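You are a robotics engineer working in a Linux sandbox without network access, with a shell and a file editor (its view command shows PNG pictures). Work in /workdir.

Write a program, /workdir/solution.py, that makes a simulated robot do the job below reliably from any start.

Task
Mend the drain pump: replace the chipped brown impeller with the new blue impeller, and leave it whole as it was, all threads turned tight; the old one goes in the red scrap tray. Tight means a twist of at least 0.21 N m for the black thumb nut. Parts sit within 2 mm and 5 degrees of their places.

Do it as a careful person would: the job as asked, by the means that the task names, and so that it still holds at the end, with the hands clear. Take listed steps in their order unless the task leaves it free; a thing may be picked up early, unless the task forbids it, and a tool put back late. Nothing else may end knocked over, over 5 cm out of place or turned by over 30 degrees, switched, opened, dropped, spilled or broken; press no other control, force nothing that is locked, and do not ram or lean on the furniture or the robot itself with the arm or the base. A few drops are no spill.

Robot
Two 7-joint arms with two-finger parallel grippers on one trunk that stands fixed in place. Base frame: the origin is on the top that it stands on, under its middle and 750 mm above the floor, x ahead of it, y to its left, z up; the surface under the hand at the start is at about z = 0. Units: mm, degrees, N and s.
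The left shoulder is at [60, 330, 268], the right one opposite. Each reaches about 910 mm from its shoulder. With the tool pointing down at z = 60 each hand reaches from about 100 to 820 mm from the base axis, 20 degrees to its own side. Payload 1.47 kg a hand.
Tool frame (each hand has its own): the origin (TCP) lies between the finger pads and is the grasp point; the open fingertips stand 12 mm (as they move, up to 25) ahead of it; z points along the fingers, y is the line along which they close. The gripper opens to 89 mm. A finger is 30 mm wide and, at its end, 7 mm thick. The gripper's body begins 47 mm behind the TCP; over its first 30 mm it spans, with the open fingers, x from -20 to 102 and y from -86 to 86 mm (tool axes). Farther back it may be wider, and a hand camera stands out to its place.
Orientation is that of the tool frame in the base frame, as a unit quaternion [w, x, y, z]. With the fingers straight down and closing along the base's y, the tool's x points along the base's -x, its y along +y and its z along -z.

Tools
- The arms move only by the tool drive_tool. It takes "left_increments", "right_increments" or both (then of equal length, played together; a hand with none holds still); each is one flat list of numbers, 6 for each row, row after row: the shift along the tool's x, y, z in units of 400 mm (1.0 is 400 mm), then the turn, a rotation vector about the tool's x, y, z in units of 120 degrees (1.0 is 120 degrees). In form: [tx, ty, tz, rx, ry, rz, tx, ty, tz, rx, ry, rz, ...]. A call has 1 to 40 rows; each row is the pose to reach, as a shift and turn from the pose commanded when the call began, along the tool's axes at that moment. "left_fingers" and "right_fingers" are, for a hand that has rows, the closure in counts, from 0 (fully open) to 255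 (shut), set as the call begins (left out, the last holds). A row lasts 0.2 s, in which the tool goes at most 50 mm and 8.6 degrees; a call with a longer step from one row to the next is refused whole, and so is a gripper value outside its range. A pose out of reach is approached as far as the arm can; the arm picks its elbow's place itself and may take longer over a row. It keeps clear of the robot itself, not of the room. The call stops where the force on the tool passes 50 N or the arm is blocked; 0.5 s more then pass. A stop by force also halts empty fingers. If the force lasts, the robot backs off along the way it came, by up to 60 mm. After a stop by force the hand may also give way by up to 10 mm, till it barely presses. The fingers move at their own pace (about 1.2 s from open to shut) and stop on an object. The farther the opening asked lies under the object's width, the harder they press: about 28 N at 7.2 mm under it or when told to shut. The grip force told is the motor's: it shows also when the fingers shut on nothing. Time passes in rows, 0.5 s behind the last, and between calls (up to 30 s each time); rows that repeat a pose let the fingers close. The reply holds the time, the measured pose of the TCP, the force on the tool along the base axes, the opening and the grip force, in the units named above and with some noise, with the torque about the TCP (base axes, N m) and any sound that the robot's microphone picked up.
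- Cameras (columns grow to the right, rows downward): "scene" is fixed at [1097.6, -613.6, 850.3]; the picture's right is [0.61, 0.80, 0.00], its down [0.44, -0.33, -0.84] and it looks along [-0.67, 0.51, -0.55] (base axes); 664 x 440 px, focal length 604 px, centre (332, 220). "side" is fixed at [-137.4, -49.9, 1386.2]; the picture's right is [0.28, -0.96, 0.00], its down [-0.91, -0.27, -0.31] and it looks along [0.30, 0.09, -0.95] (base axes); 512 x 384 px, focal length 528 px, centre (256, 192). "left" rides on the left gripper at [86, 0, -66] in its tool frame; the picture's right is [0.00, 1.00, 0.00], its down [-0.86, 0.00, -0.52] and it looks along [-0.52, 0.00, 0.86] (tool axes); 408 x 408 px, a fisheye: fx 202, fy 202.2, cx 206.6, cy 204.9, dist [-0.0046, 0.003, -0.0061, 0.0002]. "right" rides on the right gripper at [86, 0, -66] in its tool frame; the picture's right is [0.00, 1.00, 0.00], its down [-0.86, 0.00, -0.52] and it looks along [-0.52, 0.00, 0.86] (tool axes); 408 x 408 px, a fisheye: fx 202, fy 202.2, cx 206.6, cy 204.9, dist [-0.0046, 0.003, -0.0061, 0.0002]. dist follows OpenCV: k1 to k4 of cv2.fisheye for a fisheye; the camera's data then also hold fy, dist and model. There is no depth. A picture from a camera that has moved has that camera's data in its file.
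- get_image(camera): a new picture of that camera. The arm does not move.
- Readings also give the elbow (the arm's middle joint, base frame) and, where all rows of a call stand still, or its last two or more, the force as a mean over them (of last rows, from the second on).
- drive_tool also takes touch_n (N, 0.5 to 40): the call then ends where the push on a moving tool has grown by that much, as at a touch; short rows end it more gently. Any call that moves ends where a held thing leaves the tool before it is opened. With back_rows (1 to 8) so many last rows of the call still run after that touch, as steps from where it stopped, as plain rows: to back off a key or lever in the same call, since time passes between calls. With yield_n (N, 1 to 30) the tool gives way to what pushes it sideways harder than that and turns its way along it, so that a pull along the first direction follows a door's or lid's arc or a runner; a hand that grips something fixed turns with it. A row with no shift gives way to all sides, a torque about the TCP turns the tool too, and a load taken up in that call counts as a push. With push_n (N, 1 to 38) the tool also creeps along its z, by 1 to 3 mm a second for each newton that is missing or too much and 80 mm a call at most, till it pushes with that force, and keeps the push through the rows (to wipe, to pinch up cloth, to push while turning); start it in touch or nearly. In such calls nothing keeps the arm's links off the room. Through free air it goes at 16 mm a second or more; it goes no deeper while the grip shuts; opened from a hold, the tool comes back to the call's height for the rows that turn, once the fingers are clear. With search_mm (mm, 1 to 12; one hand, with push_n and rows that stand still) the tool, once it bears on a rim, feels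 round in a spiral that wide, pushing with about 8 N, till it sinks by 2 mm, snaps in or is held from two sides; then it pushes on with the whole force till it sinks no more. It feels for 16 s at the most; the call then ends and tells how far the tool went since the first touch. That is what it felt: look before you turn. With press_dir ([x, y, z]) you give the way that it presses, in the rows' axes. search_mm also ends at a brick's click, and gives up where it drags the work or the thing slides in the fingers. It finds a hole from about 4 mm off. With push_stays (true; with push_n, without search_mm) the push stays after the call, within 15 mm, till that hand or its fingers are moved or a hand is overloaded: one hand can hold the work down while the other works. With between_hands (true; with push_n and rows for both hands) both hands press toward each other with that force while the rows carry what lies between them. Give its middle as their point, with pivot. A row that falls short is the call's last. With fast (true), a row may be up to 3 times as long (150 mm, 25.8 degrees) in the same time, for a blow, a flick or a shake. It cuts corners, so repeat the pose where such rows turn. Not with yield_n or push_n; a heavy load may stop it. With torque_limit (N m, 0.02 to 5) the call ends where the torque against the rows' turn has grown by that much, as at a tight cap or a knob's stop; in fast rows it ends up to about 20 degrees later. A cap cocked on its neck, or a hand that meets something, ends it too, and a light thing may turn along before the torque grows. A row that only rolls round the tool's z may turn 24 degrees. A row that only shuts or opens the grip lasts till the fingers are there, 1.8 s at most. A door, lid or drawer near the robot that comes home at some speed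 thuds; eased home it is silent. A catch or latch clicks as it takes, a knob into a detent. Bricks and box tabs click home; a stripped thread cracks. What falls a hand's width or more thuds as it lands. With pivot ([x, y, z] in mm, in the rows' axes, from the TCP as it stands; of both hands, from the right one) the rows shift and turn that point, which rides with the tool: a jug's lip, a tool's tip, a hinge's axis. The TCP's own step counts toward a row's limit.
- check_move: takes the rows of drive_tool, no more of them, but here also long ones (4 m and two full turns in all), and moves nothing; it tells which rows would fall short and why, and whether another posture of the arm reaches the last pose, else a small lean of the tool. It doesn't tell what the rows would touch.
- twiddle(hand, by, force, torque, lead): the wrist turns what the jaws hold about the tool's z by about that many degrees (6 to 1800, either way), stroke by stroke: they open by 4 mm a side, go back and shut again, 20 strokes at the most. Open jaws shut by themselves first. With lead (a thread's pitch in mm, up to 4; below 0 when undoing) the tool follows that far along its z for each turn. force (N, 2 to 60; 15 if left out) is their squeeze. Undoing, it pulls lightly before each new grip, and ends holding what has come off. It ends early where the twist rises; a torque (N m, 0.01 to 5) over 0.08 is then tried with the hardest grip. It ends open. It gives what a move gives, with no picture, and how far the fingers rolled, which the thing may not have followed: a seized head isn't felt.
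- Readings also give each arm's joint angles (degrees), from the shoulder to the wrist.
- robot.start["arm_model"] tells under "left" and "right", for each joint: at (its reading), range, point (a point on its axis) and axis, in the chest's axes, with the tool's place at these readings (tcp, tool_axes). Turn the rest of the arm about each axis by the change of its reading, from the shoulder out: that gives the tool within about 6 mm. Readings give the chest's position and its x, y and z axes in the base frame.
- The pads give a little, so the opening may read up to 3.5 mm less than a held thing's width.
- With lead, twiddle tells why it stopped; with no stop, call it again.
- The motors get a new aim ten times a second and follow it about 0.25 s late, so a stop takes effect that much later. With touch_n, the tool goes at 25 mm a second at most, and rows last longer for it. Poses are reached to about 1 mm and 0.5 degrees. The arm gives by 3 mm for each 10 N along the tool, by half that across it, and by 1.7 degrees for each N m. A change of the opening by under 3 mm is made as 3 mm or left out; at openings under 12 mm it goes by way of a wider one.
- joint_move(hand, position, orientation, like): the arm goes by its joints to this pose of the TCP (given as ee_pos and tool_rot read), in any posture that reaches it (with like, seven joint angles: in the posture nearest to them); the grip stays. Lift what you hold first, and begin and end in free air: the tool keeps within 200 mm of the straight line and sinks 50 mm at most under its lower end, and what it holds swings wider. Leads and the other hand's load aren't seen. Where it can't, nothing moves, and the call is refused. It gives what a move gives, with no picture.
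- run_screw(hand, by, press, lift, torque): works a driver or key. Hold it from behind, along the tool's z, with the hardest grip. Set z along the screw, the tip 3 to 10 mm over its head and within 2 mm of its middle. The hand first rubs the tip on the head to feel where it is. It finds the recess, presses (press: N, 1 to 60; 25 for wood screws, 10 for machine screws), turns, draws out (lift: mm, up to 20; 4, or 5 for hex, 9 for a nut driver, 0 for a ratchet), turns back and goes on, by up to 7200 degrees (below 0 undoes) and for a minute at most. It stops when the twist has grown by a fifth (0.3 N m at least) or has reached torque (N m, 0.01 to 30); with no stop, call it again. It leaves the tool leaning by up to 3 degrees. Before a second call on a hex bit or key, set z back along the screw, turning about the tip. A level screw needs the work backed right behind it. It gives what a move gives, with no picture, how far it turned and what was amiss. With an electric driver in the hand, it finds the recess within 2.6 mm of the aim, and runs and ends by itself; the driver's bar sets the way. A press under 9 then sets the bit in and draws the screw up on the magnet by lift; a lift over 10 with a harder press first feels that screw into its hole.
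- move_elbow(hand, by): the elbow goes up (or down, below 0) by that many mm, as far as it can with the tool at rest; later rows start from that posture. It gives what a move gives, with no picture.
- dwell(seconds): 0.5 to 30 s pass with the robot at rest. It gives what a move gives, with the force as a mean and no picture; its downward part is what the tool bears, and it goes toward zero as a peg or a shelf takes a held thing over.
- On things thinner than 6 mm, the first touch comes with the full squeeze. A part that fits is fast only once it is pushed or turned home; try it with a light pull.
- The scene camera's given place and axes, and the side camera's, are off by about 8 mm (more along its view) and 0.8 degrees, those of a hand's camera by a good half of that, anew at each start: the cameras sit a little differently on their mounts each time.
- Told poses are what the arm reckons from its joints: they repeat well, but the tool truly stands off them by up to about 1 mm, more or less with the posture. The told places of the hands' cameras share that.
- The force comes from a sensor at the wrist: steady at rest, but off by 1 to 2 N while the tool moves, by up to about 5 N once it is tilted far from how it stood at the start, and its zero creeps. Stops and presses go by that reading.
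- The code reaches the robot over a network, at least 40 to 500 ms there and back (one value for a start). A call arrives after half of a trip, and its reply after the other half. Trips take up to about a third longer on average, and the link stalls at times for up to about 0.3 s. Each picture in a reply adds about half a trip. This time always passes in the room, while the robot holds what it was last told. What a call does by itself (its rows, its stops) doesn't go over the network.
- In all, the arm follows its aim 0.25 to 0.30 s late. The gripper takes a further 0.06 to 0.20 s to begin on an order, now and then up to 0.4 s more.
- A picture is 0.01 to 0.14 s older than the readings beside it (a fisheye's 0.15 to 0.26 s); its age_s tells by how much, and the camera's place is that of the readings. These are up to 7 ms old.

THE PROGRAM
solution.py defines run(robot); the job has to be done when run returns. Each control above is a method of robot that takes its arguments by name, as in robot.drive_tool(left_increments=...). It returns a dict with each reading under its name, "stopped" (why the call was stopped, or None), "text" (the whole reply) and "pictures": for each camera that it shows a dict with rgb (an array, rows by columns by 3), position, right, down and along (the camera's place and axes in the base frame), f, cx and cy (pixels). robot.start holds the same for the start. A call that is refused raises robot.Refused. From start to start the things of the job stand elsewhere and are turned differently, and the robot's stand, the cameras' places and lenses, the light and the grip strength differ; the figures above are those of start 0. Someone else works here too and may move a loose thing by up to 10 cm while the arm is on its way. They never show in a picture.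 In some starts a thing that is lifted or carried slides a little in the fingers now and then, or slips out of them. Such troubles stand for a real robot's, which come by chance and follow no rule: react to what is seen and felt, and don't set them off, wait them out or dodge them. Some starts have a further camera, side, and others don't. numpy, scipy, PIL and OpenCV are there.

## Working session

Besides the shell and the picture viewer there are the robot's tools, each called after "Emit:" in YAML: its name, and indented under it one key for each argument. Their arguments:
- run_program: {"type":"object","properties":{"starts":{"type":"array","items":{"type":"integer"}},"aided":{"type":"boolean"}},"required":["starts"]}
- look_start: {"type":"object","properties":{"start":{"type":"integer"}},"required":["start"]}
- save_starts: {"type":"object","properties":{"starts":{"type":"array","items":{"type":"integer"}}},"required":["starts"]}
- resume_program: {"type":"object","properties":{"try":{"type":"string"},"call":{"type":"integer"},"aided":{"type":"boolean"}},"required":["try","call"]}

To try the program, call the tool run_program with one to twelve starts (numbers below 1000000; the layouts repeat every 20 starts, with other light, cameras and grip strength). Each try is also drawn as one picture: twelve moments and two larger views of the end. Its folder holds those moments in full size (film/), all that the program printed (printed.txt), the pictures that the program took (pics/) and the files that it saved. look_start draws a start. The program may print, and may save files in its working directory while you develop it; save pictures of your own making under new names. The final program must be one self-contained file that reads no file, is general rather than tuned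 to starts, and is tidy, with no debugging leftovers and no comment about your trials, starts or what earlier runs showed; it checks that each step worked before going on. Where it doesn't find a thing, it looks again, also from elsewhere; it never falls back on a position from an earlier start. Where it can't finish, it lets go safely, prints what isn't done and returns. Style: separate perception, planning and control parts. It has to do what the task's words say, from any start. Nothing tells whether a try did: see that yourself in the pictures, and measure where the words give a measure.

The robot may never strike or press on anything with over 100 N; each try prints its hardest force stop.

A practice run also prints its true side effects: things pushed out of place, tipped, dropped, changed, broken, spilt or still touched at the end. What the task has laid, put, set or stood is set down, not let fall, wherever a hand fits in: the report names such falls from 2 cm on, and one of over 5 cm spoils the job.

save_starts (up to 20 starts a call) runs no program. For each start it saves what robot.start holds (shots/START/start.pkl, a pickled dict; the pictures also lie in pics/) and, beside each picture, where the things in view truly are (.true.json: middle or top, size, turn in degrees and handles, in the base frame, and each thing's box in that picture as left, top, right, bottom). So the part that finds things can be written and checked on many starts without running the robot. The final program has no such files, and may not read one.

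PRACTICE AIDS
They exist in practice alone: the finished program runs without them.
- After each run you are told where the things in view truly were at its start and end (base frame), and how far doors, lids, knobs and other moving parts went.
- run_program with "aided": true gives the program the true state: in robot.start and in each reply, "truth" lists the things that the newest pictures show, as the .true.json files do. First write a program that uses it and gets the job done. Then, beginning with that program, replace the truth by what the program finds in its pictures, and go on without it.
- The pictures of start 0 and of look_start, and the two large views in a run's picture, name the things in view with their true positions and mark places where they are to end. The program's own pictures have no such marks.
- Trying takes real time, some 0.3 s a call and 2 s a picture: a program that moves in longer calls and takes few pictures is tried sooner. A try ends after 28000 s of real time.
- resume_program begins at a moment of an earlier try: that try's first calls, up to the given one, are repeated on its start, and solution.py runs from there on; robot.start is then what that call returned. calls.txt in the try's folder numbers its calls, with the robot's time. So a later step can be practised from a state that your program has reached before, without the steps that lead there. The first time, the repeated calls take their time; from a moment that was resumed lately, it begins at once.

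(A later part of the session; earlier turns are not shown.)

```bash
cd /workdir; cat src/a_geometry.py src/b_models.py
```

```text
"""Mend the drain pump: exchange its impeller and close it up again.

The left hand does the work and its camera does the seeing; the right hand holds
the pump down while the old impeller is pulled. Units: mm, degrees, N, s. Poses
are 4 x 4 matrices in the base frame unless their name says otherwise.
"""
import copy
from dataclasses import dataclass, replace
from functools import cache, cached_property
from itertools import chain, islice, product

import cv2
import numpy as np
from scipy import ndimage
from scipy.spatial.transform import Rotation

# =============================================================================
# Geometry
# =============================================================================

X, Y, Z = np.eye(3)


def shift(x=0.0, y=0.0, z=0.0):
    pose = np.eye(4)
    pose[:3, 3] = x, y, z
    return pose


def turn(x=0.0, y=0.0, z=0.0):
    """A rotation, given as a rotation vector in degrees."""
    pose = np.eye(4)
    pose[:3, :3] = cv2.Rodrigues(np.radians([x, y, z]))[0]
    return pose


def standing(x, y, z, yaw=0.0):
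    return shift(x, y, z) @ turn(z=yaw)


def pointing_down(x, y, z, yaw):
    """A tool pose with the fingers down; its camera lies toward yaw + 180."""
    return standing(x, y, z, yaw) @ turn(y=180)


def inverse(pose):
    result = np.eye(4)
    result[:3, :3] = pose[:3, :3].T
    result[:3, 3] = -pose[:3, :3].T @ pose[:3, 3]
    return result


def apply(pose, points):
    return np.asarray(points, float) @ pose[:3, :3].T + pose[:3, 3]


def rotation_vector(pose):
    return Rotation.from_matrix(pose[:3, :3]).as_rotvec(degrees=True)


def unit(vectors):
    return vectors / np.maximum(np.linalg.norm(vectors, axis=-1, keepdims=True), 1e-9)


def wrap(angle, period=360.0):
    return (angle + period / 2) % period - period / 2


def azimuth(vector):
    return np.degrees(np.arctan2(vector[1], vector[0]))


def yaw_of(pose):
    """Heading of an upright part, or of a tool that points down."""
    return azimuth(pose[:3, 1]) - 90


def tilt_of(pose):
    """How far a pose's z axis leans from straight up."""
    return np.degrees(np.arccos(np.clip(pose[2, 2], -1, 1)))


def apart(a, b):
    """Horizontal distance between two poses."""
    return np.linalg.norm(a[:2, 3] - b[:2, 3])


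def difference(a, b):
    """The distance and the angle between two poses."""
    step = inverse(a) @ b
    return np.linalg.norm(step[:3, 3]), np.linalg.norm(rotation_vector(step))


def span(low, high, step):
    """Evenly spread values from low to high, at most a step apart."""
    return np.linspace(low, high, int(np.ceil((high - low) / step - 1e-6)) + 1)


def lattice(xs, ys, zs):
    return np.stack(np.meshgrid(xs, ys, zs, indexing="ij"), axis=-1).reshape(-1, 3).astype(float)


def disc_lattice(radius, step, zs=(0,)):
    points = lattice(span(-radius, radius, step), span(-radius, radius, step), zs)
    return points[np.hypot(points[:, 0], points[:, 1]) <= radius + step / 2]


# =============================================================================
# Perception: models of the things
# =============================================================================

EDGE_SPACING = 2.0


def _line(start, end, face, other_face, spacing):
    """Edge samples, as rows of: point, tangent and the normals of the two faces."""
    length = np.linalg.norm(end - start)
    count = max(2, int(length / spacing))
    edges = np.empty((count, 4, 3))
    edges[:, 0] = start + (np.arange(count)[:, None] + 0.5) / count * (end - start)
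    edges[:, 1:] = (end - start) / length, face, other_face
    return edges


def _circle(radius, z, face, side, spacing):
    count = max(14, int(2 * np.pi * radius / spacing))
    angle = np.arange(count) * 2 * np.pi / count
    radial = np.c_[np.cos(angle), np.sin(angle), np.zeros(count)]
    edges = np.empty((count, 4, 3))
    edges[:, 0] = radius * radial + z * Z
    edges[:, 1] = np.cross(Z, radial)
    edges[:, 2] = face
    edges[:, 3] = radial if side else face
    return edges


def _slab(origin, rays, low, high):
    """Where rays enter and leave the space between two parallel planes."""
    rays = np.where(np.abs(rays) < 1e-9, 1e-9, rays)
    a, b = (low - origin) / rays, (high - origin) / rays
    return np.minimum(a, b), np.maximum(a, b)


class Box:
    def __init__(self, xs, ys, zs, edges=True, spacing=EDGE_SPACING):
        self.bounds = np.sort(np.array([xs, ys, zs], float), axis=1)
        lines = [np.empty((0, 4, 3))]
        for along in range(3 if edges else 0):
            u, v = (along + 1) % 3, (along + 2) % 3
            for i in (0, 1):
                for j in (0, 1):
                    ends = np.empty((2, 3))
                    ends[:, along] = self.bounds[along]
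                    ends[:, u], ends[:, v] = self.bounds[u, i], self.bounds[v, j]
                    lines.append(_line(*ends, np.eye(3)[u] * (2 * i - 1),
                                       np.eye(3)[v] * (2 * j - 1), spacing))
        self.fixed_edges = np.concatenate(lines)

    def edges(self, eye):
        return self.fixed_edges

    def crossing(self, origin, rays):
        near, far = _slab(origin, rays, self.bounds[:, 0], self.bounds[:, 1])
        return near.max(axis=1), far.min(axis=1)

    def skin(self, step):
        points = lattice(*[span(*ends, step) for ends in self.bounds])
        return points[np.isclose(points[..., None], self.bounds).any(axis=(1, 2))]


class Cylinder:
    """A cylinder along z; hole is the radius of a bore that shows in its ends.

    Bevelled rims get short normals, so that they show only as part of the outline.
    """

    def __init__(self, radius, zs, hole=0.0, edges=True, bevelled=False, spacing=EDGE_SPACING):
        self.radius, self.zs, self.spacing, self.has_edges = radius, zs, spacing, edges
        rims = [np.empty((0, 4, 3))]
        for z, face in zip(zs, (-Z, Z)):
            if edges:
                rims.append(_circle(radius, z, face, True, spacing))
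                rims[-1][:, 2:] *= 0.1 if bevelled else 1
            if hole:
                rims.append(_circle(hole, z, face, False, spacing))
        self.fixed_edges = np.concatenate(rims)

    def edges(self, eye):
        distance = np.hypot(eye[0], eye[1])
        lines = [self.fixed_edges]
        if self.has_edges and distance > 1.5 * self.radius:
            for sign in (-1, 1):
                angle = np.arctan2(eye[1], eye[0]) + sign * np.arccos(self.radius / distance)
                rim = self.radius * np.array([np.cos(angle), np.sin(angle), 0])
                facing = unit(eye - rim)
                lines.append(_line(rim + self.zs[0] * Z, rim + self.zs[1] * Z,
                                   facing, -facing, 1.5 * self.spacing))
        return np.concatenate(lines)

    def crossing(self, origin, rays):
        near, far = _slab(origin[2], rays[:, 2], *self.zs)
        a = np.maximum((rays[:, :2] ** 2).sum(axis=1), 1e-12)
        b = rays[:, :2] @ origin[:2]
        disc = b * b - a * (origin[:2] @ origin[:2] - self.radius ** 2)
        root = np.sqrt(np.maximum(disc, 0))
        return (np.where(disc > 0, np.maximum(near, (-b - root) / a), np.inf),
                np.minimum(far, (-b + root) / a))

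    def skin(self, step):
        rings = [(self.radius, z) for z in span(*self.zs, step)]
        rings += [(radius, z) for radius in span(0, self.radius, step)[:-1] for z in self.zs]
        return np.concatenate([_circle(radius, z, Z, False, step)[:, 0] for radius, z in rings])


class Mark:
    """Lines drawn on a flat face: they show, but hide nothing."""

    def __init__(self, edges):
        self.fixed_edges = edges

    @classmethod
    def circle(cls, radius, z, face=Z, spacing=EDGE_SPACING):
        return cls(_circle(radius, z, face, False, spacing))

    @classmethod
    def square(cls, half, z, face):
        corners = [np.array([half * i, half * j, z])
                   for i, j in ((1, 1), (-1, 1), (-1, -1), (1, -1))]
        return cls(np.concatenate([_line(corners[i - 1], corners[i], face, face, 1.2)
                                   for i in range(4)]))

    def edges(self, eye):
        return self.fixed_edges

    def crossing(self, origin, rays):
        return np.full(len(rays), np.inf), np.zeros(len(rays))

    def skin(self, step):
        return np.empty((0, 3))


class Shape:
    """A set of solids, each with its pose in the shape's frame."""

    def __init__(self, *solids):
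        self.solids = [s if isinstance(s, tuple) else (s, np.eye(4)) for s in solids]

    def plus(self, other, pose):
        return Shape(*self.solids, *[(solid, pose @ at) for solid, at in other.solids])

    @cache
    def skin(self, step=2.5):
        """Points all over the solids' faces."""
        return np.concatenate([apply(at, solid.skin(step)) for solid, at in self.solids])

    def hides(self, eye, points, slack=0.8):
        """Which points lie behind a solid, or inside one, as seen from the eye."""
        distance = np.linalg.norm(points - eye, axis=1)
        rays = (points - eye) / distance[:, None]
        hidden = np.zeros(len(points), bool)
        for solid, at in self.solids:
            near, far = solid.crossing(apply(inverse(at), eye), rays @ at[:3, :3])
            hidden |= (near < distance - slack) & (far > near + 0.3) & (far > 0)
        return hidden

    def visible_edges(self, eye):
        """Points and tangents of the edges that show clearly from the eye."""
        parts = []
        for solid, at in self.solids:
            edges = solid.edges(apply(inverse(at), eye)) @ at[:3, :3].T
            edges[:, 0] += at[:3, 3]
            parts.append(edges)
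        edges = np.concatenate(parts)
        facing = np.einsum("nij,nj->ni", edges[:, 2:], unit(eye - edges[:, 0]))
        outline = (facing.max(axis=1) > 0) & (facing.min(axis=1) <= 0)
        crease = facing.min(axis=1) > 0.3
        edges = edges[outline | crease]
        edges = edges[~self.hides(eye, edges[:, 0])]
        return edges[:, 0], edges[:, 1]


DECK_Z, SHAFT_Z, SLEEVE_Z, STUD_Z = 72.0, 88.0, 106.0, 118.0
STUD_XS = (52.0, -58.0)
PLATE_Z, BOARD_Z, TRAY_FLOOR_Z = 8.0, 8.0, 4.0
IMPELLER_HEIGHT = 19.0

PUMP = Shape(
    Box((-84.7, 84.7), (-59.7, 59.7), (0, PLATE_Z), spacing=5),
    Box((-38, 38), (-27, 58), (14, 46), edges=False),
    Box((-39, 39), (19, 55), (10, 53), edges=False),
    Box((-69.5, -30), (-11.75, 11.75), (66, 71.9), spacing=3),
    Box((30, 63.6), (-11.75, 11.75), (66, 71.9), spacing=3),
    Cylinder(36.7, (66, DECK_Z)),
    Mark.circle(28.5, DECK_Z + 0.4),
    Mark.circle(31.8, DECK_Z + 0.4),
    Box((-3.2, 3.2), (-3.2, 3.2), (DECK_Z, SHAFT_Z), edges=False),
    *[(Cylinder(2.5, (DECK_Z, STUD_Z)), shift(x)) for x in STUD_XS])

COVER = Shape(
    Cylinder(35.8, (0, 5)),
    Cylinder(31, (5, 23)),
    Cylinder(28, (23, 25.9), edges=False),
    Mark.circle(28, 26),
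    Cylinder(13.6, (26, 52.3), hole=10.75),
    (Cylinder(9.9, (28, 56.7)), shift(z=13.5) @ turn(x=90)),
    Box((-58, 52), (-3, 3), (0, 24), edges=False),
    *[(Cylinder(8.9, (0, 34.1), hole=2.85), shift(x)) for x in STUD_XS])

NUT = Shape(
    Cylinder(7, (0, 7), hole=3, spacing=1.2),
    Cylinder(13.8, (7, 16), bevelled=True, spacing=1.2),
    Mark.circle(13, 6.2, -Z, 1.2),
    Mark.circle(13, 17, Z, 1.2),
    Mark.circle(3, 17, Z, 1.2))

IMPELLER = Shape(
    Cylinder(22.9, (0, 3), spacing=1.5),
    Cylinder(9.3, (3, 19), spacing=1.5),
    Mark.square(4, 19, Z),
    Mark.square(4, 0, -Z),
    *[(Box((9, 22.6), (-1.5, 1.5), (3, 19)), turn(z=yaw)) for yaw in (0, 90, 180, 270)])

TRAY = Shape(*[Box(xs, ys, (0, 30), spacing=5) for xs, ys in (
    ((-65, 65), (52, 55)), ((-65, 65), (-55, -52)),
    ((62, 65), (-55, 55)), ((-65, -62), (-55, 55)))])

BOARD = Shape(Box((-85, 85), (-95, 95), (0, BOARD_Z), spacing=5))

LEAFLET_LEAN = shift(z=5) @ turn(y=-60.5)
LEAFLET = Shape((Box((0, 297), (-210, 210), (-1, 0), spacing=8), LEAFLET_LEAN))
ROUND_LEAFLET = Shape((Box((-5, 305), (-222, 222), (0, 5), edges=False), LEAFLET_LEAN),
                      Box((146, 200), (-222, 222), (268, 270), edges=False))


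def fingertip_reach(opening):
    """How far the fingertips stand ahead of the TCP."""
    return np.sqrt(55 ** 2 - (opening / 2 - 8.9) ** 2) - 30


@cache
def fingers_shape(opening):
    """The fingers and their links in the tool frame, a little oversize."""
    tip, pad = fingertip_reach(opening), opening / 2
    return Shape(*[Box(xs, side * np.array(ys), zs, edges=False) for side in (-1, 1)
                   for xs, ys, zs in (((-16, 16), (pad - 1.2, pad + 9), (tip - 60, tip + 1.5)),
                                      ((-17, 17), (pad, pad + 17), (tip - 60, tip - 14)),
                                      ((-22, 22), (pad, pad + 50), (tip - 80, tip - 33)))])


@cache
def hand_skin(opening):
    """Points all over a hand and its wrist, in the tool frame."""
    tip, pad = fingertip_reach(opening), opening / 2
    fingers = Shape(*[Box(xs, side * np.array(ys), zs, edges=False) for side in (-1, 1)
                      for xs, ys, zs in (((-15, 15), (pad, pad + 7), (tip - 16, tip)),
                                         ((-16, 16), (pad, pad + 15), (tip - 36, tip - 16)),
                                         ((-20, 20), (pad, pad + 25), (tip - 48, tip - 36)),
                                         ((-20, 20), (pad, pad + 41), (-47, tip - 48)))])
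    body = Shape(Box((-23, 107), (-45, 45), (-110, -47), edges=False),
                 Box((-20, 20), (-86, 86), (-77, -47), edges=False))
    return np.concatenate([fingers.skin(6), body.skin(9), Cylinder(60, (-350, -77)).skin(13)])


@dataclass(frozen=True, eq=False)
class Kind:
    """What a loose part looks like, how it is taken and how it goes on the pump."""

    name: str
    shape: Shape
    colour: str
    bulk: float        # radius of the patch of colour that it shows
    middle: float      # height of its bulk over its underside
    period: float      # turn about its axis after which it looks the same; 0 if round
    grip_z: float      # height on its axis at which the jaws take it
    grip_depth: float  # how far that point lies ahead of the TCP
    grip_step: float   # turn about its axis from one way to take it to the next
    width: float       # the opening that holds it
    peg_z: float       # height of the tips of the pegs that it goes on
    push: float        # the force with which it is put on them
    on_z: float        # its underside sinks below this height under that force
    knobs: tuple       # frames and widths of the round features that can be pinched across


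THUMB_NUT = Kind(
    "thumb nut", NUT, "black", bulk=13, middle=11, period=0,
    grip_z=12, grip_depth=16, grip_step=15, width=27, peg_z=STUD_Z, push=6, on_z=114.5,
    knobs=((shift(z=12), 27.6), (shift(z=9), 27.6)))
PUMP_COVER = Kind(
    "cover", COVER, "grey", bulk=32, middle=18, period=360,
    grip_z=44, grip_depth=18, grip_step=15, width=28.8, peg_z=STUD_Z, push=8, on_z=76,
    knobs=((shift(z=44), 27.2), (shift(z=2.5), 71.6), (shift(z=14), 62),
           (shift(0, -48, 13.5) @ turn(x=90), 19.8), *((shift(x, 0, 17), 17.8) for x in STUD_XS)))
NEW_IMPELLER = Kind(
    "blue impeller", IMPELLER, "blue", bulk=21, middle=8, period=90,
    grip_z=11, grip_depth=16, grip_step=90, width=45.6, peg_z=SHAFT_Z, push=16, on_z=84.5,
    knobs=((shift(z=2), 45.8), (shift(z=10), 45.4)))
OLD_IMPELLER = replace(NEW_IMPELLER, name="brown impeller", colour="brown")
```

```bash
cd /workdir; cat src/c_fit.py
```

```text
# =============================================================================
# Perception: pictures, and fitting models to their edges
# =============================================================================

PICTURE_RADIUS = 216
GRIPPER_BODY_ROW = 308
EDGE_CONTRAST = 2.5
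MOUNT_SIGMA = np.array([5.0, 5.0, 6.0, 0.7, 0.7, 0.7])

# Pictures are balanced so that the table top has TABLE_RGB. A colour is then a
# hue, its tolerance, a range of saturation and a range of brightness.
TABLE_RGB = np.float32([0.33, 0.26, 0.45])
COLOURS = {
    "table": (262, 24, (0.24, 0.65), (0.10, 1.00)),
    "wood": (30, 9, (0.25, 0.52), (0.20, 1.50)),
    "red": (3, 9, (0.42, 1.00), (0.12, 1.50)),
    "metal": (0, 180, (0.00, 0.26), (0.02, 2.50)),
    "blue": (218, 13, (0.35, 1.00), (0.07, 1.20)),
    "brown": (29, 10, (0.48, 0.90), (0.07, 0.58)),
    "grey": (0, 180, (0.00, 0.20), (0.04, 0.68)),
    "black": (0, 180, (0.00, 0.20), (0.02, 0.37)),
}


def colour_mask(hsv, colour):
    hue, tolerance, saturation, brightness = COLOURS[colour]
    return ((np.abs(wrap(hsv[..., 0] - hue)) <= tolerance)
            & (hsv[..., 1] >= saturation[0]) & (hsv[..., 1] <= saturation[1])
            & (hsv[..., 2] >= brightness[0]) & (hsv[..., 2] <= brightness[1]))


class View:
    """One picture of the hand camera.

    `mount` corrects the told camera by a shift and a turn in its own axes; all
    views share the one array.
    """

    def __init__(self, picture, tool, opening, mount):
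        self.tool, self.mount = tool, mount
        self.told = shift(*picture["position"])
        self.told[:3, :3] = Rotation.from_matrix(np.column_stack(
            [picture["right"], picture["down"], picture["along"]])).as_matrix()
        self.focal = np.array([picture["f"], picture.get("fy", picture["f"])])
        self.centre = np.array([picture["cx"], picture["cy"]])
        self.distortion = np.r_[np.asarray(picture["dist"], float)[::-1], 1]
        self.smooth = cv2.GaussianBlur(np.array(picture["rgb"], np.float32), (0, 0), 0.6)
        self.blockers = Shape().plus(fingers_shape(round(opening)), tool)

    def from_tool(self):
        """This view with the tool's frame in place of the base frame."""
        view = copy.copy(self)
        view.tool, view.told = np.eye(4), inverse(self.tool) @ self.told
        view.blockers = Shape().plus(self.blockers, inverse(self.tool))
        return view

    def behind(self, shape, pose):
        """This view, knowing that a further shape stands in it."""
        view = copy.copy(self)
        view.blockers = self.blockers.plus(shape, pose)
        return view

    def camera(self, mount=None):
        mount = self.mount if mount is None else mount
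        return self.told @ shift(*mount[:3]) @ turn(*mount[3:])

    @property
    def eye(self):
        return self.camera()[:3, 3]

    def project(self, points, mount=None):
        local = apply(inverse(self.camera(mount)), points)
        radius = np.maximum(np.hypot(local[..., 0], local[..., 1]), 1e-9)
        angle = np.arctan2(radius, local[..., 2])
        bent = angle * np.polyval(self.distortion, np.minimum(angle, 1.5) ** 2)
        return self.centre + local[..., :2] * (bent / radius)[..., None] * self.focal

    def at_height(self, pixels, z):
        """The points at height z that pixels show."""
        offset = (np.asarray(pixels) - self.centre) / self.focal
        angle = bent = np.maximum(np.linalg.norm(offset, axis=-1, keepdims=True), 1e-9)
        for _ in range(4):
            angle = bent / np.polyval(self.distortion, angle ** 2)
        rays = np.concatenate([np.sin(angle) * offset / bent, np.cos(angle)], axis=-1)
        rays = rays @ self.camera()[:3, :3].T
        return self.eye + rays * ((z - self.eye[2]) / np.minimum(rays[..., 2], -0.05))[..., None]

    def shows(self, points):
        """Which points lie in the picture and not behind the hand or another blocker."""
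        pixels = self.project(points)
        shown = ((np.linalg.norm(pixels - self.centre, axis=1) < PICTURE_RADIUS)
                 & (pixels > 4).all(axis=1) & (pixels[:, 0] < self.smooth.shape[1] - 5)
                 & (pixels[:, 1] < GRIPPER_BODY_ROW))
        shown[shown] = ~self.blockers.hides(self.eye, points[shown])
        return shown

    def sample(self, image, points):
        """An image's values where it shows the points; NaN where it doesn't."""
        shown = self.shows(points)
        columns, rows = np.rint(self.project(points[shown])).astype(int).T
        values = np.full(len(points), np.nan)
        values[shown] = image[rows, columns]
        return values

    @cached_property
    def hsv(self):
        table = colour_mask(cv2.cvtColor(self.smooth / 255, cv2.COLOR_RGB2HSV), "table")
        gain = TABLE_RGB / np.median(self.smooth[table], axis=0) if table.sum() > 500 else 1 / 255
        return cv2.cvtColor(self.smooth * np.float32(gain), cv2.COLOR_RGB2HSV)

    def mask(self, colour):
        return colour_mask(self.hsv, colour)

    def patch_sizes(self, colour):
        """For each pixel, the angle out to the rim of its patch of that colour."""
        mask = ndimage.binary_closing(self.mask(colour), iterations=2)
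        holes, _ = ndimage.label(~mask)
        mask |= (np.bincount(holes.ravel()) < 900)[holes]
        mask[GRIPPER_BODY_ROW:] = False
        return cv2.distanceTransform(mask.astype(np.uint8), cv2.DIST_L2, 5) / self.focal[0]

    def model_edges(self, shape, pose):
        """A shape's visible edge points, with their pixels and their normals there."""
        points, tangents = shape.visible_edges(apply(inverse(pose), self.eye))
        placed = apply(pose, points)
        pixels = self.project(placed)
        along = self.project(apply(pose, points + 0.2 * tangents)) - pixels
        distance = np.linalg.norm(placed - self.eye, axis=1)
        end_on = np.linalg.norm(along, axis=1) < 0.2 * 0.3 * self.focal[0] / distance
        keep = self.shows(placed) & ~end_on
        return points[keep], pixels[keep], unit(along[keep, ::-1] * [1, -1])

    def nearest_edges(self, pixels, normals, reach):
        """Offsets along the normals to the picture's edges, and how clear these are."""
        steps = np.arange(-reach - 1, reach + 1.01, 0.5)
        grid = pixels[:, None] + steps[None, :, None] * normals[:, None]
        sideways = normals[:, None, ::-1] * [1, -1]
        profile = sum(cv2.remap(self.smooth, (grid + side * sideways).astype(np.float32), None,
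                                cv2.INTER_LINEAR) for side in (-0.8, 0, 0.8)) / 3
        slope = np.linalg.norm(profile[:, 2:] - profile[:, :-2], axis=2)
        before, here, after = slope[:, :-2], slope[:, 1:-1], slope[:, 2:]
        steps = steps[2:-2]
        merit = np.sqrt(here) * np.exp(-(steps / reach) ** 2) * ((here >= before) & (here > after))
        best = np.arange(len(pixels)), merit.argmax(axis=1)
        bend = np.minimum(before[best] - 2 * here[best] + after[best], -1e-6)
        offset = steps[best[1]] + np.clip(0.25 * (before[best] - after[best]) / bend, -0.25, 0.25)
        clarity = here[best] ** 2 / (here[best] ** 2 + (2 * EDGE_CONTRAST) ** 2)
        return offset, clarity * (merit[best] > 0)

    @cached_property
    def edge_maps(self):
        """Edge strength for each of 8 directions, spread by a pixel or two."""
        dx, dy = (cv2.Sobel(self.smooth, cv2.CV_32F, *order, scale=1 / 8)
                  for order in ((1, 0), (0, 1)))
        total = (dx ** 2 + dy ** 2).sum(axis=2) + 1e-6
        maps = []
        for angle in np.arange(8, dtype=np.float32) * np.pi / 8:
            energy = ((dx * np.cos(angle) + dy * np.sin(angle)) ** 2).sum(axis=2)
            strength = energy / (energy + (3 * EDGE_CONTRAST) ** 2) * (energy / total) ** 3
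            maps.append(cv2.GaussianBlur(cv2.dilate(strength, np.ones((2, 2))), (0, 0), 1.0))
        return np.stack(maps)


def slide(views, shape, pose, offsets):
    """Try a shape at each of many small offsets (base axes): best score and pose."""
    scores, count = np.zeros(len(offsets)), 10
    for view in views:
        points, pixels, normals = view.model_edges(shape, pose)
        keep = slice(None, None, max(1, len(points) // 150))
        placed, pixels, normals = apply(pose, points[keep]), pixels[keep], normals[keep]
        flow = np.stack([view.project(placed + axis) - pixels for axis in (X, Y, Z)])
        moved = pixels + np.tensordot(offsets, flow, axes=1)
        moved = np.clip(np.rint(moved), 0, view.edge_maps.shape[1] - 1).astype(int)
        direction = np.rint(np.arctan2(normals[:, 1], normals[:, 0]) * 8 / np.pi).astype(int) % 8
        scores += view.edge_maps[direction, moved[..., 1], moved[..., 0]].sum(axis=1)
        count += len(pixels)
    return scores.max() / count, shift(*offsets[scores.argmax()]) @ pose


def best_slides(views, shape, poses, offsets, count):
    tried = sorted((slide(views, shape, pose, offsets) for pose in poses), key=lambda t: -t[0])
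    return [pose for _, pose in tried[:count]]


def nudged(pose, change):
    """A pose shifted and turned about its own origin, along the base axes."""
    result = turn(*change[3:6]) @ pose
    result[:3, 3] = pose[:3, 3] + change[:3]
    return result


def solve(residuals, start, sigma, rounds):
    """Robust Gauss-Newton with a prior around zero; a sigma of 0 holds a value."""
    value, free = start.copy(), np.flatnonzero(sigma)
    for _ in range(rounds):
        errors, weights, scale = residuals(value)
        jacobian = np.stack([(residuals(value + step)[0] - errors) / 0.02
                             for step in 0.02 * np.eye(len(value))[free]], axis=1)
        weights = weights / (1 + (errors / scale) ** 2) ** 2
        normal = jacobian.T @ (jacobian * weights[:, None]) + np.diag(sigma[free] ** -2.0)
        slope = jacobian.T @ (weights * errors) + value[free] / sigma[free] ** 2
        value[free] -= np.linalg.solve(normal, slope)
    return value


def fit(views, shape, pose, sigma, reaches=(4, 3, 2, 2), with_mount=False):
    """Refine a pose on the edges in the views, and if asked the camera's mount too.

    sigma tells how far each of x, y, z and the turns about them may be off.
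    """
    mount = views[0].mount
    value = np.r_[np.zeros(6), mount]
    sigma = np.r_[sigma, MOUNT_SIGMA * with_mount]
    for reach in reaches:
        matches, clarities = [], []
        for view in views:
            points, pixels, normals = view.model_edges(shape, nudged(pose, value))
            if len(points):
                offset, clarity = view.nearest_edges(pixels, normals, reach)
                matches.append((view, points, pixels + offset[:, None] * normals, normals))
                clarities.append(clarity)
        if not matches:
            break

        def residuals(trial):
            placed = nudged(pose, trial)
            errors = [((view.project(apply(placed, points), trial[6:]) - found) * normals).sum(1)
                      for view, points, found, normals in matches]
            return np.concatenate(errors), np.concatenate(clarities), 0.6 * reach

        value = solve(residuals, value, sigma, rounds=2)
        mount[:] = value[6:]
    return nudged(pose, value)


def agreement(views, shape, pose):
    """The share of a shape's visible edges that the pictures bear out."""
    support, count = 0.0, 10.0
    for view in views:
        points, pixels, normals = view.model_edges(shape, pose)
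        if len(points):
            offset, clarity = view.nearest_edges(pixels, normals, 2.5)
            support += (clarity * np.exp(-(offset / 1.2) ** 2)).sum()
            count += len(points)
    return support / count


def edge_count(views, shape, pose):
    return sum(len(view.model_edges(shape, pose)[0]) for view in views)


def colour_share(views, kind, pose):
    """The share of a part's outline that is filled with its colour."""
    points = apply(pose, kind.shape.skin(6))
    points += 0.15 * (apply(pose, kind.middle * Z) - points)
    values = np.concatenate([view.sample(view.mask(kind.colour), points) for view in views])
    return np.nansum(values) / (np.isfinite(values).sum() + 5)


def calibrate(views, shape, pose):
    """Find the camera's mount from several views of one standing thing; gives its pose."""
    corners = lattice((-60, 60), (-40, 40), (0, 120))
    pixels = []
    for view in views:
        guesses = [pose @ turn(z=yaw) for yaw in (-4, -2, 0, 2, 4)]
        seen = best_slides([view], shape, guesses, disc_lattice(18, 1.5), 1)[0]
        pixels.append(view.project(apply(fit([view], shape, seen, (5, 5, 6, 1, 1, 3)), corners)))

    def residuals(trial):
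        placed = apply(nudged(pose, trial), corners)
        errors = np.ravel([view.project(placed, trial[6:]) for view in views]) - np.ravel(pixels)
        return errors, np.ones(len(errors)), 20

    mount = views[0].mount
    value = solve(residuals, np.r_[np.zeros(6), mount], np.r_[20, 20, 0, 0, 0, 10, MOUNT_SIGMA], 3)
    mount[:] = value[6:]
    return fit(views, shape, nudged(pose, value), (5, 5, 0, 0, 0, 3), (3, 3, 2, 2, 2), True)
```

```bash
cd /workdir; cat src/d_find.py
```

```text
# =============================================================================
# Perception: finding the things, and what is known about the scene
# =============================================================================

FAINT_MATCH, GOOD_MATCH, SURE_MATCH = 0.35, 0.45, 0.6
# A search is a tilt of a part's axis, a step in its turn and how many poses are kept.
LEVEL_SEARCHES = [(0, 5, 3), (180, 10, 2)]
LEANING_SEARCHES = [(tilt, 20, 3) for tilt in span(12, 168, 22.5)]
CELL = 3.0
GRID_XS, GRID_YS = np.arange(-150, 750, CELL), np.arange(-660, 660, CELL)
GRID, GRID_SHAPE = lattice(GRID_XS, GRID_YS, (0,)), (len(GRID_XS), len(GRID_YS))
ROBOT_POSTS = np.array([(60, 330), (60, -330), (0, 0)])
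POST_DISTANCE = np.linalg.norm(GRID[:, None, :2] - ROBOT_POSTS, axis=2).min(axis=1).reshape(GRID_SHAPE)


def cells(points):
    """Indices of the grid cells under points."""
    return tuple(np.clip(np.rint((points[..., axis] - line[0]) / CELL), 0, len(line) - 1).astype(int)
                 for axis, line in enumerate((GRID_XS, GRID_YS)))


def within(pose, half_x, half_y, points):
    local = apply(inverse(pose), points)
    return (np.abs(local[..., 0]) < half_x) & (np.abs(local[..., 1]) < half_y)


@dataclass(eq=False)
class Part:
    kind: Kind
    seat: np.ndarray            # its place in the pump's frame
    mounted: bool = True
    lift: float = 0.0           # how high it stands over that place while it is mounted
    pose: np.ndarray = None     # how it lies while it is loose, if that is known
    trace: np.ndarray = None    # the point near which it is to be looked for otherwise

    @property
    def place(self):
        return shift(z=self.lift) @ self.seat


class Scene:
    def __init__(self):
        self.pump = self.board = self.tray = self.leaflet = None
        self.nuts = [Part(THUMB_NUT, shift(x, 0, SLEEVE_Z)) for x in STUD_XS]
        self.cover = Part(PUMP_COVER, shift(z=DECK_Z))
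        self.old = Part(OLD_IMPELLER, shift(z=DECK_Z))
        self.new = Part(NEW_IMPELLER, shift(z=DECK_Z), mounted=False)
        self.parts = [*self.nuts, self.cover, self.old, self.new]
        self.open_table, self.no_parking = np.zeros((2, *GRID_SHAPE), bool)

    def pump_shape(self, without=None):
        shape = PUMP
        for part in self.parts:
            shut_in = self.cover.mounted and part.kind.shape is IMPELLER
            if part.mounted and part is not without and not shut_in:
                shape = shape.plus(part.kind.shape, part.place)
        return shape

    def pose_of(self, part):
        return self.pump @ part.place if part.mounted and self.pump is not None else part.pose

    def middle_of(self, part):
        return apply(self.pose_of(part), part.kind.middle * Z)

    def things(self, without=None):
        """Shapes and poses of all that is known to stand on the table."""
        things = [(PUMP, self.pump), (BOARD, self.board), (TRAY, self.tray),
                  (ROUND_LEAFLET, self.leaflet)]
        things += [(part.kind.shape, self.pose_of(part)) for part in self.parts if part is not without]
        return [(shape, pose) for shape, pose in things if pose is not None]

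    def around(self, view, part):
        """A view, knowing what may hide a part in it."""
        for shape, pose in self.things(without=part):
            view = view.behind(shape, pose)
        return view

    def ground(self, points):
        """Height of the flat surface on which something would lie at these points."""
        heights = np.zeros(len(points))
        for pose, half_x, half_y, z in ((self.board, 83, 93, BOARD_Z), (self.pump, 83, 58, PLATE_Z),
                                        (self.tray, 62, 52, TRAY_FLOOR_Z)):
            if pose is not None:
                heights[within(pose, half_x, half_y, points)] = z
        return heights

    def known_heights(self, without=None):
        heights = self.ground(GRID).reshape(GRID_SHAPE)
        for shape, pose in self.things(without):
            points = apply(pose, shape.skin())
            np.maximum.at(heights, cells(points), points[:, 2])
        return ndimage.grey_closing(heights, 2)

    def note_open_table(self, views):
        """Mark where the table is bare, or bears nothing but things of the job."""
        self.open_table |= ndimage.binary_dilation(self.known_heights() > 0, iterations=4)
        for view in views:
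            steep = unit(view.eye - GRID)[:, 2] > 0.6
            bare = steep & (view.sample(view.mask("table"), GRID) == 1)
            self.open_table |= bare.reshape(GRID_SHAPE)

    def heights(self, without=None):
        """A map of heights to keep above. What isn't known is taken to rise steeply."""
        known = self.known_heights(without)
        patches, _ = ndimage.label(~ndimage.binary_opening(~self.open_table, iterations=3))
        unknown = ~np.isin(patches, patches[known > 0]) | (patches == 0)
        heights = np.minimum(2.0 * CELL * ndimage.distance_transform_edt(unknown), 270)
        heights[POST_DISTANCE < 65] = 270
        return np.maximum(heights, known)


def patch_centres(view, colour):
    """Pixels in the middle of patches of a colour, and the angles out to their rims."""
    sizes = view.patch_sizes(colour)
    rows, columns = np.nonzero((sizes == ndimage.maximum_filter(sizes, 7)) & (sizes > 0.008))
    return np.c_[columns, rows], sizes[rows, columns]


def spread(points, gap, count):
    """The first points that lie a gap apart."""
    chosen = []
    for point in points:
        if len(chosen) < count and all(np.linalg.norm(point - other) > gap for other in chosen):
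            chosen.append(point)
    return chosen


def best_of(scored, least=GOOD_MATCH):
    """The pose with the best score, if that is good enough."""
    score, pose = max(scored, key=lambda pair: pair[0], default=(0, None))
    return pose if score >= least else None


def stands_free(view, pose):
    """Whether the table is mostly bare round a place, as it is round the pump."""
    ring = apply(pose, _circle(125, 0, Z, False, 12)[:, 0])
    bare = view.sample(view.mask("table"), ring)
    return np.nansum(bare) > 0.5 * max(np.isfinite(bare).sum(), len(ring) / 2)


def find_pump(views, shape, yaws):
    """Look for the pump around each large colourless patch that stands free on the table."""
    scored = []
    for view in views:
        pixels, sizes = patch_centres(view, "metal")
        spots = view.at_height(pixels, 30)
        distances = np.linalg.norm(spots - view.eye, axis=1)
        spots = [spots[i] * (1, 1, 0) for i in np.argsort(-sizes)
                 if distances[i] < 600 and sizes[i] * distances[i] > 15]
        for spot in spread([spot for spot in spots if stands_free(view, shift(*spot))], 40, 3):
            guesses = [standing(*spot, yaw) for yaw in yaws]
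            for guess in best_slides([view], shape, guesses, disc_lattice(45, 2.5), 4):
                pose = fit([view], shape, guess, (5, 5, 6, 0, 0, 4))
                scored.append((agreement([view], shape, pose) * stands_free(view, pose),
                               shift(z=-pose[2, 3]) @ pose))
    return best_of(scored, SURE_MATCH)


def follow_pump(view, shape, pose):
    """The pump's pose in a view, if it still stands about where it did."""
    guesses = [pose @ turn(z=yaw) for yaw in (0, -2, 2, -4, 4)]
    guesses = [pose] + best_slides([view], shape, guesses, disc_lattice(12, 1), 1)
    poses = [fit([view], shape, guess, (3, 3, 0, 0, 0, 2), (3, 2, 2)) for guess in guesses]
    return best_of((agreement([view], shape, pose), pose) for pose in poses)


def find_rectangle(views, shape, colour, least):
    """Find the board or the tray as a patch of its colour and about its size."""
    size = np.ptp(shape.skin(), axis=0)
    scored = []
    for view in views:
        mask = ndimage.binary_opening(view.mask(colour)).astype(np.uint8)
        for contour in cv2.findContours(mask, cv2.RETR_EXTERNAL, cv2.CHAIN_APPROX_NONE)[0]:
            outline = view.at_height(contour[:, 0], 0.7 * size[2])[:, :2].astype(np.float32)
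            middle, sides, yaw = cv2.minAreaRect(outline)
            if np.abs(np.sort(sides) / np.sort(size[:2]) - 1).max() > 0.3:
                continue
            guesses = [standing(*middle, 0, yaw + quarter + change)
                       for quarter in (0, 90) for change in (-6, -3, 0, 3, 6)]
            for guess in best_slides([view], shape, guesses, disc_lattice(16, 2), 3):
                pose = fit([view], shape, guess, (5, 5, 0, 0, 0, 3))
                scored.append((agreement([view], shape, pose), pose))
    return best_of(scored, least)


def find_leaflet(views):
    """Find the leaning leaflet by its foot: a long white edge that faces the robot."""
    white = sum(view.sample(view.mask("metal"), GRID) == 1 for view in views).reshape(GRID_SHAPE)
    feet = lattice(span(250, 700, 9), span(-450, 450, 9), (0,))
    scored = []
    for yaw in span(-30, 30, 3):
        on, off = (white[cells(feet[:, None] + apply(turn(z=yaw), strip))].sum(axis=1)
                   for strip in (lattice((12,), span(-200, 200, 16), (0,)),
                                 lattice((-12,), span(-200, 200, 16), (0,))))
        scored.append(((on - off).max(), standing(*feet[(on - off).argmax()], yaw)))
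    guesses = [guess for _, guess in sorted(scored, key=lambda pair: -pair[0])[:5]]
    poses = [fit(views, LEAFLET, guess, (10, 10, 0, 0, 0, 4), (8, 6, 4, 3, 2))
             for guess in best_slides(views, LEAFLET, guesses, disc_lattice(24, 2), 3)]
    return best_of((agreement(views, LEAFLET, pose), pose) for pose in poses)


def colour_spots(views, kind):
    """Points at which the views agree on a patch of a part's colour and size, best first."""
    heights = np.arange(10.0, 140, 4)
    maps = [view.patch_sizes(kind.colour) for view in views]
    spots, merits = [np.empty((0, 3))], [np.empty(0)]
    for view in views:
        pixels, sizes = patch_centres(view, kind.colour)
        points = view.at_height(pixels[:, None], heights[None]).reshape(-1, 3)
        radii = np.array([other.sample(sizes, points) * np.linalg.norm(points - other.eye, axis=1)
                          for other, sizes in zip(views, maps)])
        misfit = np.abs(np.log(np.maximum(radii, 1) / kind.bulk))
        shown = np.isfinite(radii)
        merit = np.where(shown, 1 - misfit, 0).sum(axis=0) / np.sqrt(shown.sum(axis=0) + 0.1)
        merit = merit - 0.003 * np.abs(points[:, 2] - kind.middle - 4)
        best = merit.reshape(-1, len(heights)).argmax(axis=1) + np.arange(len(pixels)) * len(heights)
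        spots.append(points[best])
        merits.append(merit[best])
    spots, merits = np.concatenate(spots), np.concatenate(merits)
    order = np.argsort(-merits)
    return spots[order[merits[order] > 0.25]]


def attitudes(kind, tilt, step):
    return [turn(z=heading) @ turn(y=tilt) @ turn(z=spin)
            for heading in span(0, 360, step / max(np.sin(np.radians(tilt)), 1e-3))[:-1]
            for spin in np.arange(0, kind.period or 1, step)]


def match(views, scene, kind, pose):
    """How well a loose part at a pose explains the views, from 0 to about 0.8."""
    points = apply(pose, kind.shape.skin())
    gap = (points[:, 2] - scene.ground(points)).min()
    if gap > 0 and within(scene.pump, 75, 65, pose[:3, 3]):
        gap = min(gap, 2)
    return (agreement(views, kind.shape, pose) * min(1, colour_share(views, kind, pose) / 0.7)
            / (1 + (gap / 5) ** 4))


def refit(views, scene, kind, pose):
    """Refine a loose part's pose; one that is nearly upright may stand flat on the ground."""
    middle = shift(z=kind.middle)
    shape = Shape().plus(kind.shape, inverse(middle))
    pose = fit(views, shape, pose @ middle, (4, 4, 2, 10, 10, 10), (5, 4, 3, 2, 2)) @ inverse(middle)
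    ground = scene.ground(apply(pose, kind.shape.skin(6))).max()
    if tilt_of(pose) < 20 and abs(pose[2, 3] - ground) < 5:
        flat = standing(*(pose @ middle)[:2, 3], ground, yaw_of(pose))
        flat = fit(views, kind.shape, flat, (3, 3, 0, 0, 0, 5), (3, 2, 2))
        if agreement(views, kind.shape, flat) > 0.8 * agreement(views, kind.shape, pose):
            return flat
    return pose


def poses_near(views, scene, kind, pose):
    """Refits of a pose after the likeliest of the turns that a fit alone doesn't find."""
    middle = shift(z=kind.middle)
    spun = [pose @ turn(z=spin) for spin in np.arange(0, kind.period or 1, 4)]
    tipped = [nudged(pose @ middle, np.r_[0, 0, 0, tip]) @ inverse(middle) for tip in disc_lattice(10, 5)]
    return [refit(views, scene, kind, guess) for guesses in (spun, tipped)
            for guess in best_slides(views, kind.shape, guesses, disc_lattice(4, 1, (-4, -2, 0, 2, 4)), 2)]


def poses_at(views, scene, kind, spot, tilt, step, count):
    """The likeliest poses of a part whose bulk lies near a spot, for one tilt of its axis."""
    guesses = []
    for attitude in attitudes(kind, tilt, step):
        pose = shift(*spot) @ attitude @ shift(z=-kind.middle)
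        points = apply(pose, kind.shape.skin(6))
        gap = (points[:, 2] - scene.ground(points)).min()
        guesses.append(shift(z=-gap * (gap < 30)) @ pose)
    offsets = disc_lattice(6 + 0.4 * kind.bulk, 2, (-6, -3, 0, 3, 6) if spot[2] > 50 else (0,))
    return [refit(views, scene, kind, guess)
            for guess in best_slides(views, kind.shape, guesses, offsets, count)]


def sight_part(views, scene, part, near, radius):
    """Spots within a radius of a point at which a loose part may lie, best first.

    It lies on the pump or on open ground, which a printed picture of it doesn't.
    """
    spots = colour_spots(views, part.kind)
    spots = spots[np.linalg.norm(spots[:, :2] - near[:2], axis=1) < radius]
    rings = spots[:, None] + _circle(part.kind.bulk + 12, 0, Z, False, 6)[:, 0]
    on_ground = (spots[:, 2] < 55) & (scene.open_table[cells(rings)].mean(axis=1) > 0.35)
    on_ground &= POST_DISTANCE[cells(spots)] > 80
    spots = spots[on_ground | within(scene.pump, 95, 70, spots)]
    for other in scene.parts:
        alike = {other.kind.colour, part.kind.colour} <= {"black", "grey"}
        if other is not part and alike and scene.pose_of(other) is not None:
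            spots = spots[np.linalg.norm(spots - scene.middle_of(other), axis=1) > other.kind.bulk + 4]
    return spread(spots, part.kind.bulk, 5)


def find_part(views, scene, part, near, radius):
    """A loose part's pose in close views, however it lies.

    Of the poses that match, the one that explains the most edges wins.
    """
    kind = part.kind
    spots = sight_part(views, scene, part, near, radius)
    spots = spread([*spots, near], 10, 5) if spots else []

    def weight(pose):
        return (match(views, scene, kind, pose) - 0.3) * np.sqrt(edge_count(views, kind.shape, pose))

    def polished(pose):
        for _ in range(3):
            better = max(poses_near(views, scene, kind, pose), key=weight)
            if weight(better) < weight(pose) + 0.1:
                break
            pose = better
        return pose

    best = None
    for searches in (LEVEL_SEARCHES, LEANING_SEARCHES):
        for spot in spots:
            poses = [pose for search in searches for pose in poses_at(views, scene, kind, spot, *search)]
            pose = polished(max(poses, key=weight))
            if match(views, scene, kind, pose) >= GOOD_MATCH:
                best = pose if best is None else max(best, pose, key=weight)
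            if best is not None and match(views, scene, kind, best) >= SURE_MATCH and (
                    tilt_of(best) < 30 or searches is LEANING_SEARCHES):
                return best
    return best


def follow_part(views, scene, part):
    """A loose part's refined pose, if in the last view it still lies as in the others."""
    kind = part.kind
    guess = slide(views[-1:], kind.shape, part.pose, disc_lattice(3, 1))[1]
    pose = refit(views, scene, kind, guess)
    return best_of([(min(match([view], scene, kind, pose) for view in views), pose)])


def find_on_pegs(view, scene, part):
    """How high a part stands over its seat on the pump; None if it isn't there."""
    kind, seat = part.kind, scene.pump @ part.seat
    view = view.behind(scene.pump_shape(without=part), scene.pump)
    guess = slide([view], kind.shape, seat, lattice((0,), (0,), span(0, 16, 1)))[1]
    pose = fit([view], kind.shape, guess, (0, 0, 3, 0, 0, 2), (3, 2, 2))
    score = agreement([view], kind.shape, pose) * min(1, colour_share([view], kind, pose) / 0.5)
    return pose[2, 3] - seat[2, 3] if score >= FAINT_MATCH else None


def find_in_hand(view, kind, grip, may_have_slid):
    """A held part's pose in the tool frame, refined from `grip`.

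    One picture can't tell the distance well. So a part that has just been taken is
    held to its known depth along the fingers, and one that may have slid down them
    is held to its place across them.
    """
    views = [view.from_tool()]
    xs, zs, sigma = (span(-3, 3, 1), (0,), (2, 1, 0, 2, 2, 3))
    if may_have_slid:
        xs, zs, sigma = ((0,), span(-2, 14, 1), (0, 1, 3, 2, 2, 3))
    spun = [grip @ turn(z=spin) for spin in (span(-12, 12, 2) if kind.period else (0,))]
    guesses = [grip, *best_slides(views, kind.shape, spun, lattice(xs, (-1, 0, 1), zs), 3)]
    poses = [fit(views, kind.shape, guess, sigma, (5, 4, 3, 2, 2)) for guess in guesses]
    return best_of(((agreement(views, kind.shape, pose), pose) for pose in poses), FAINT_MATCH)
```

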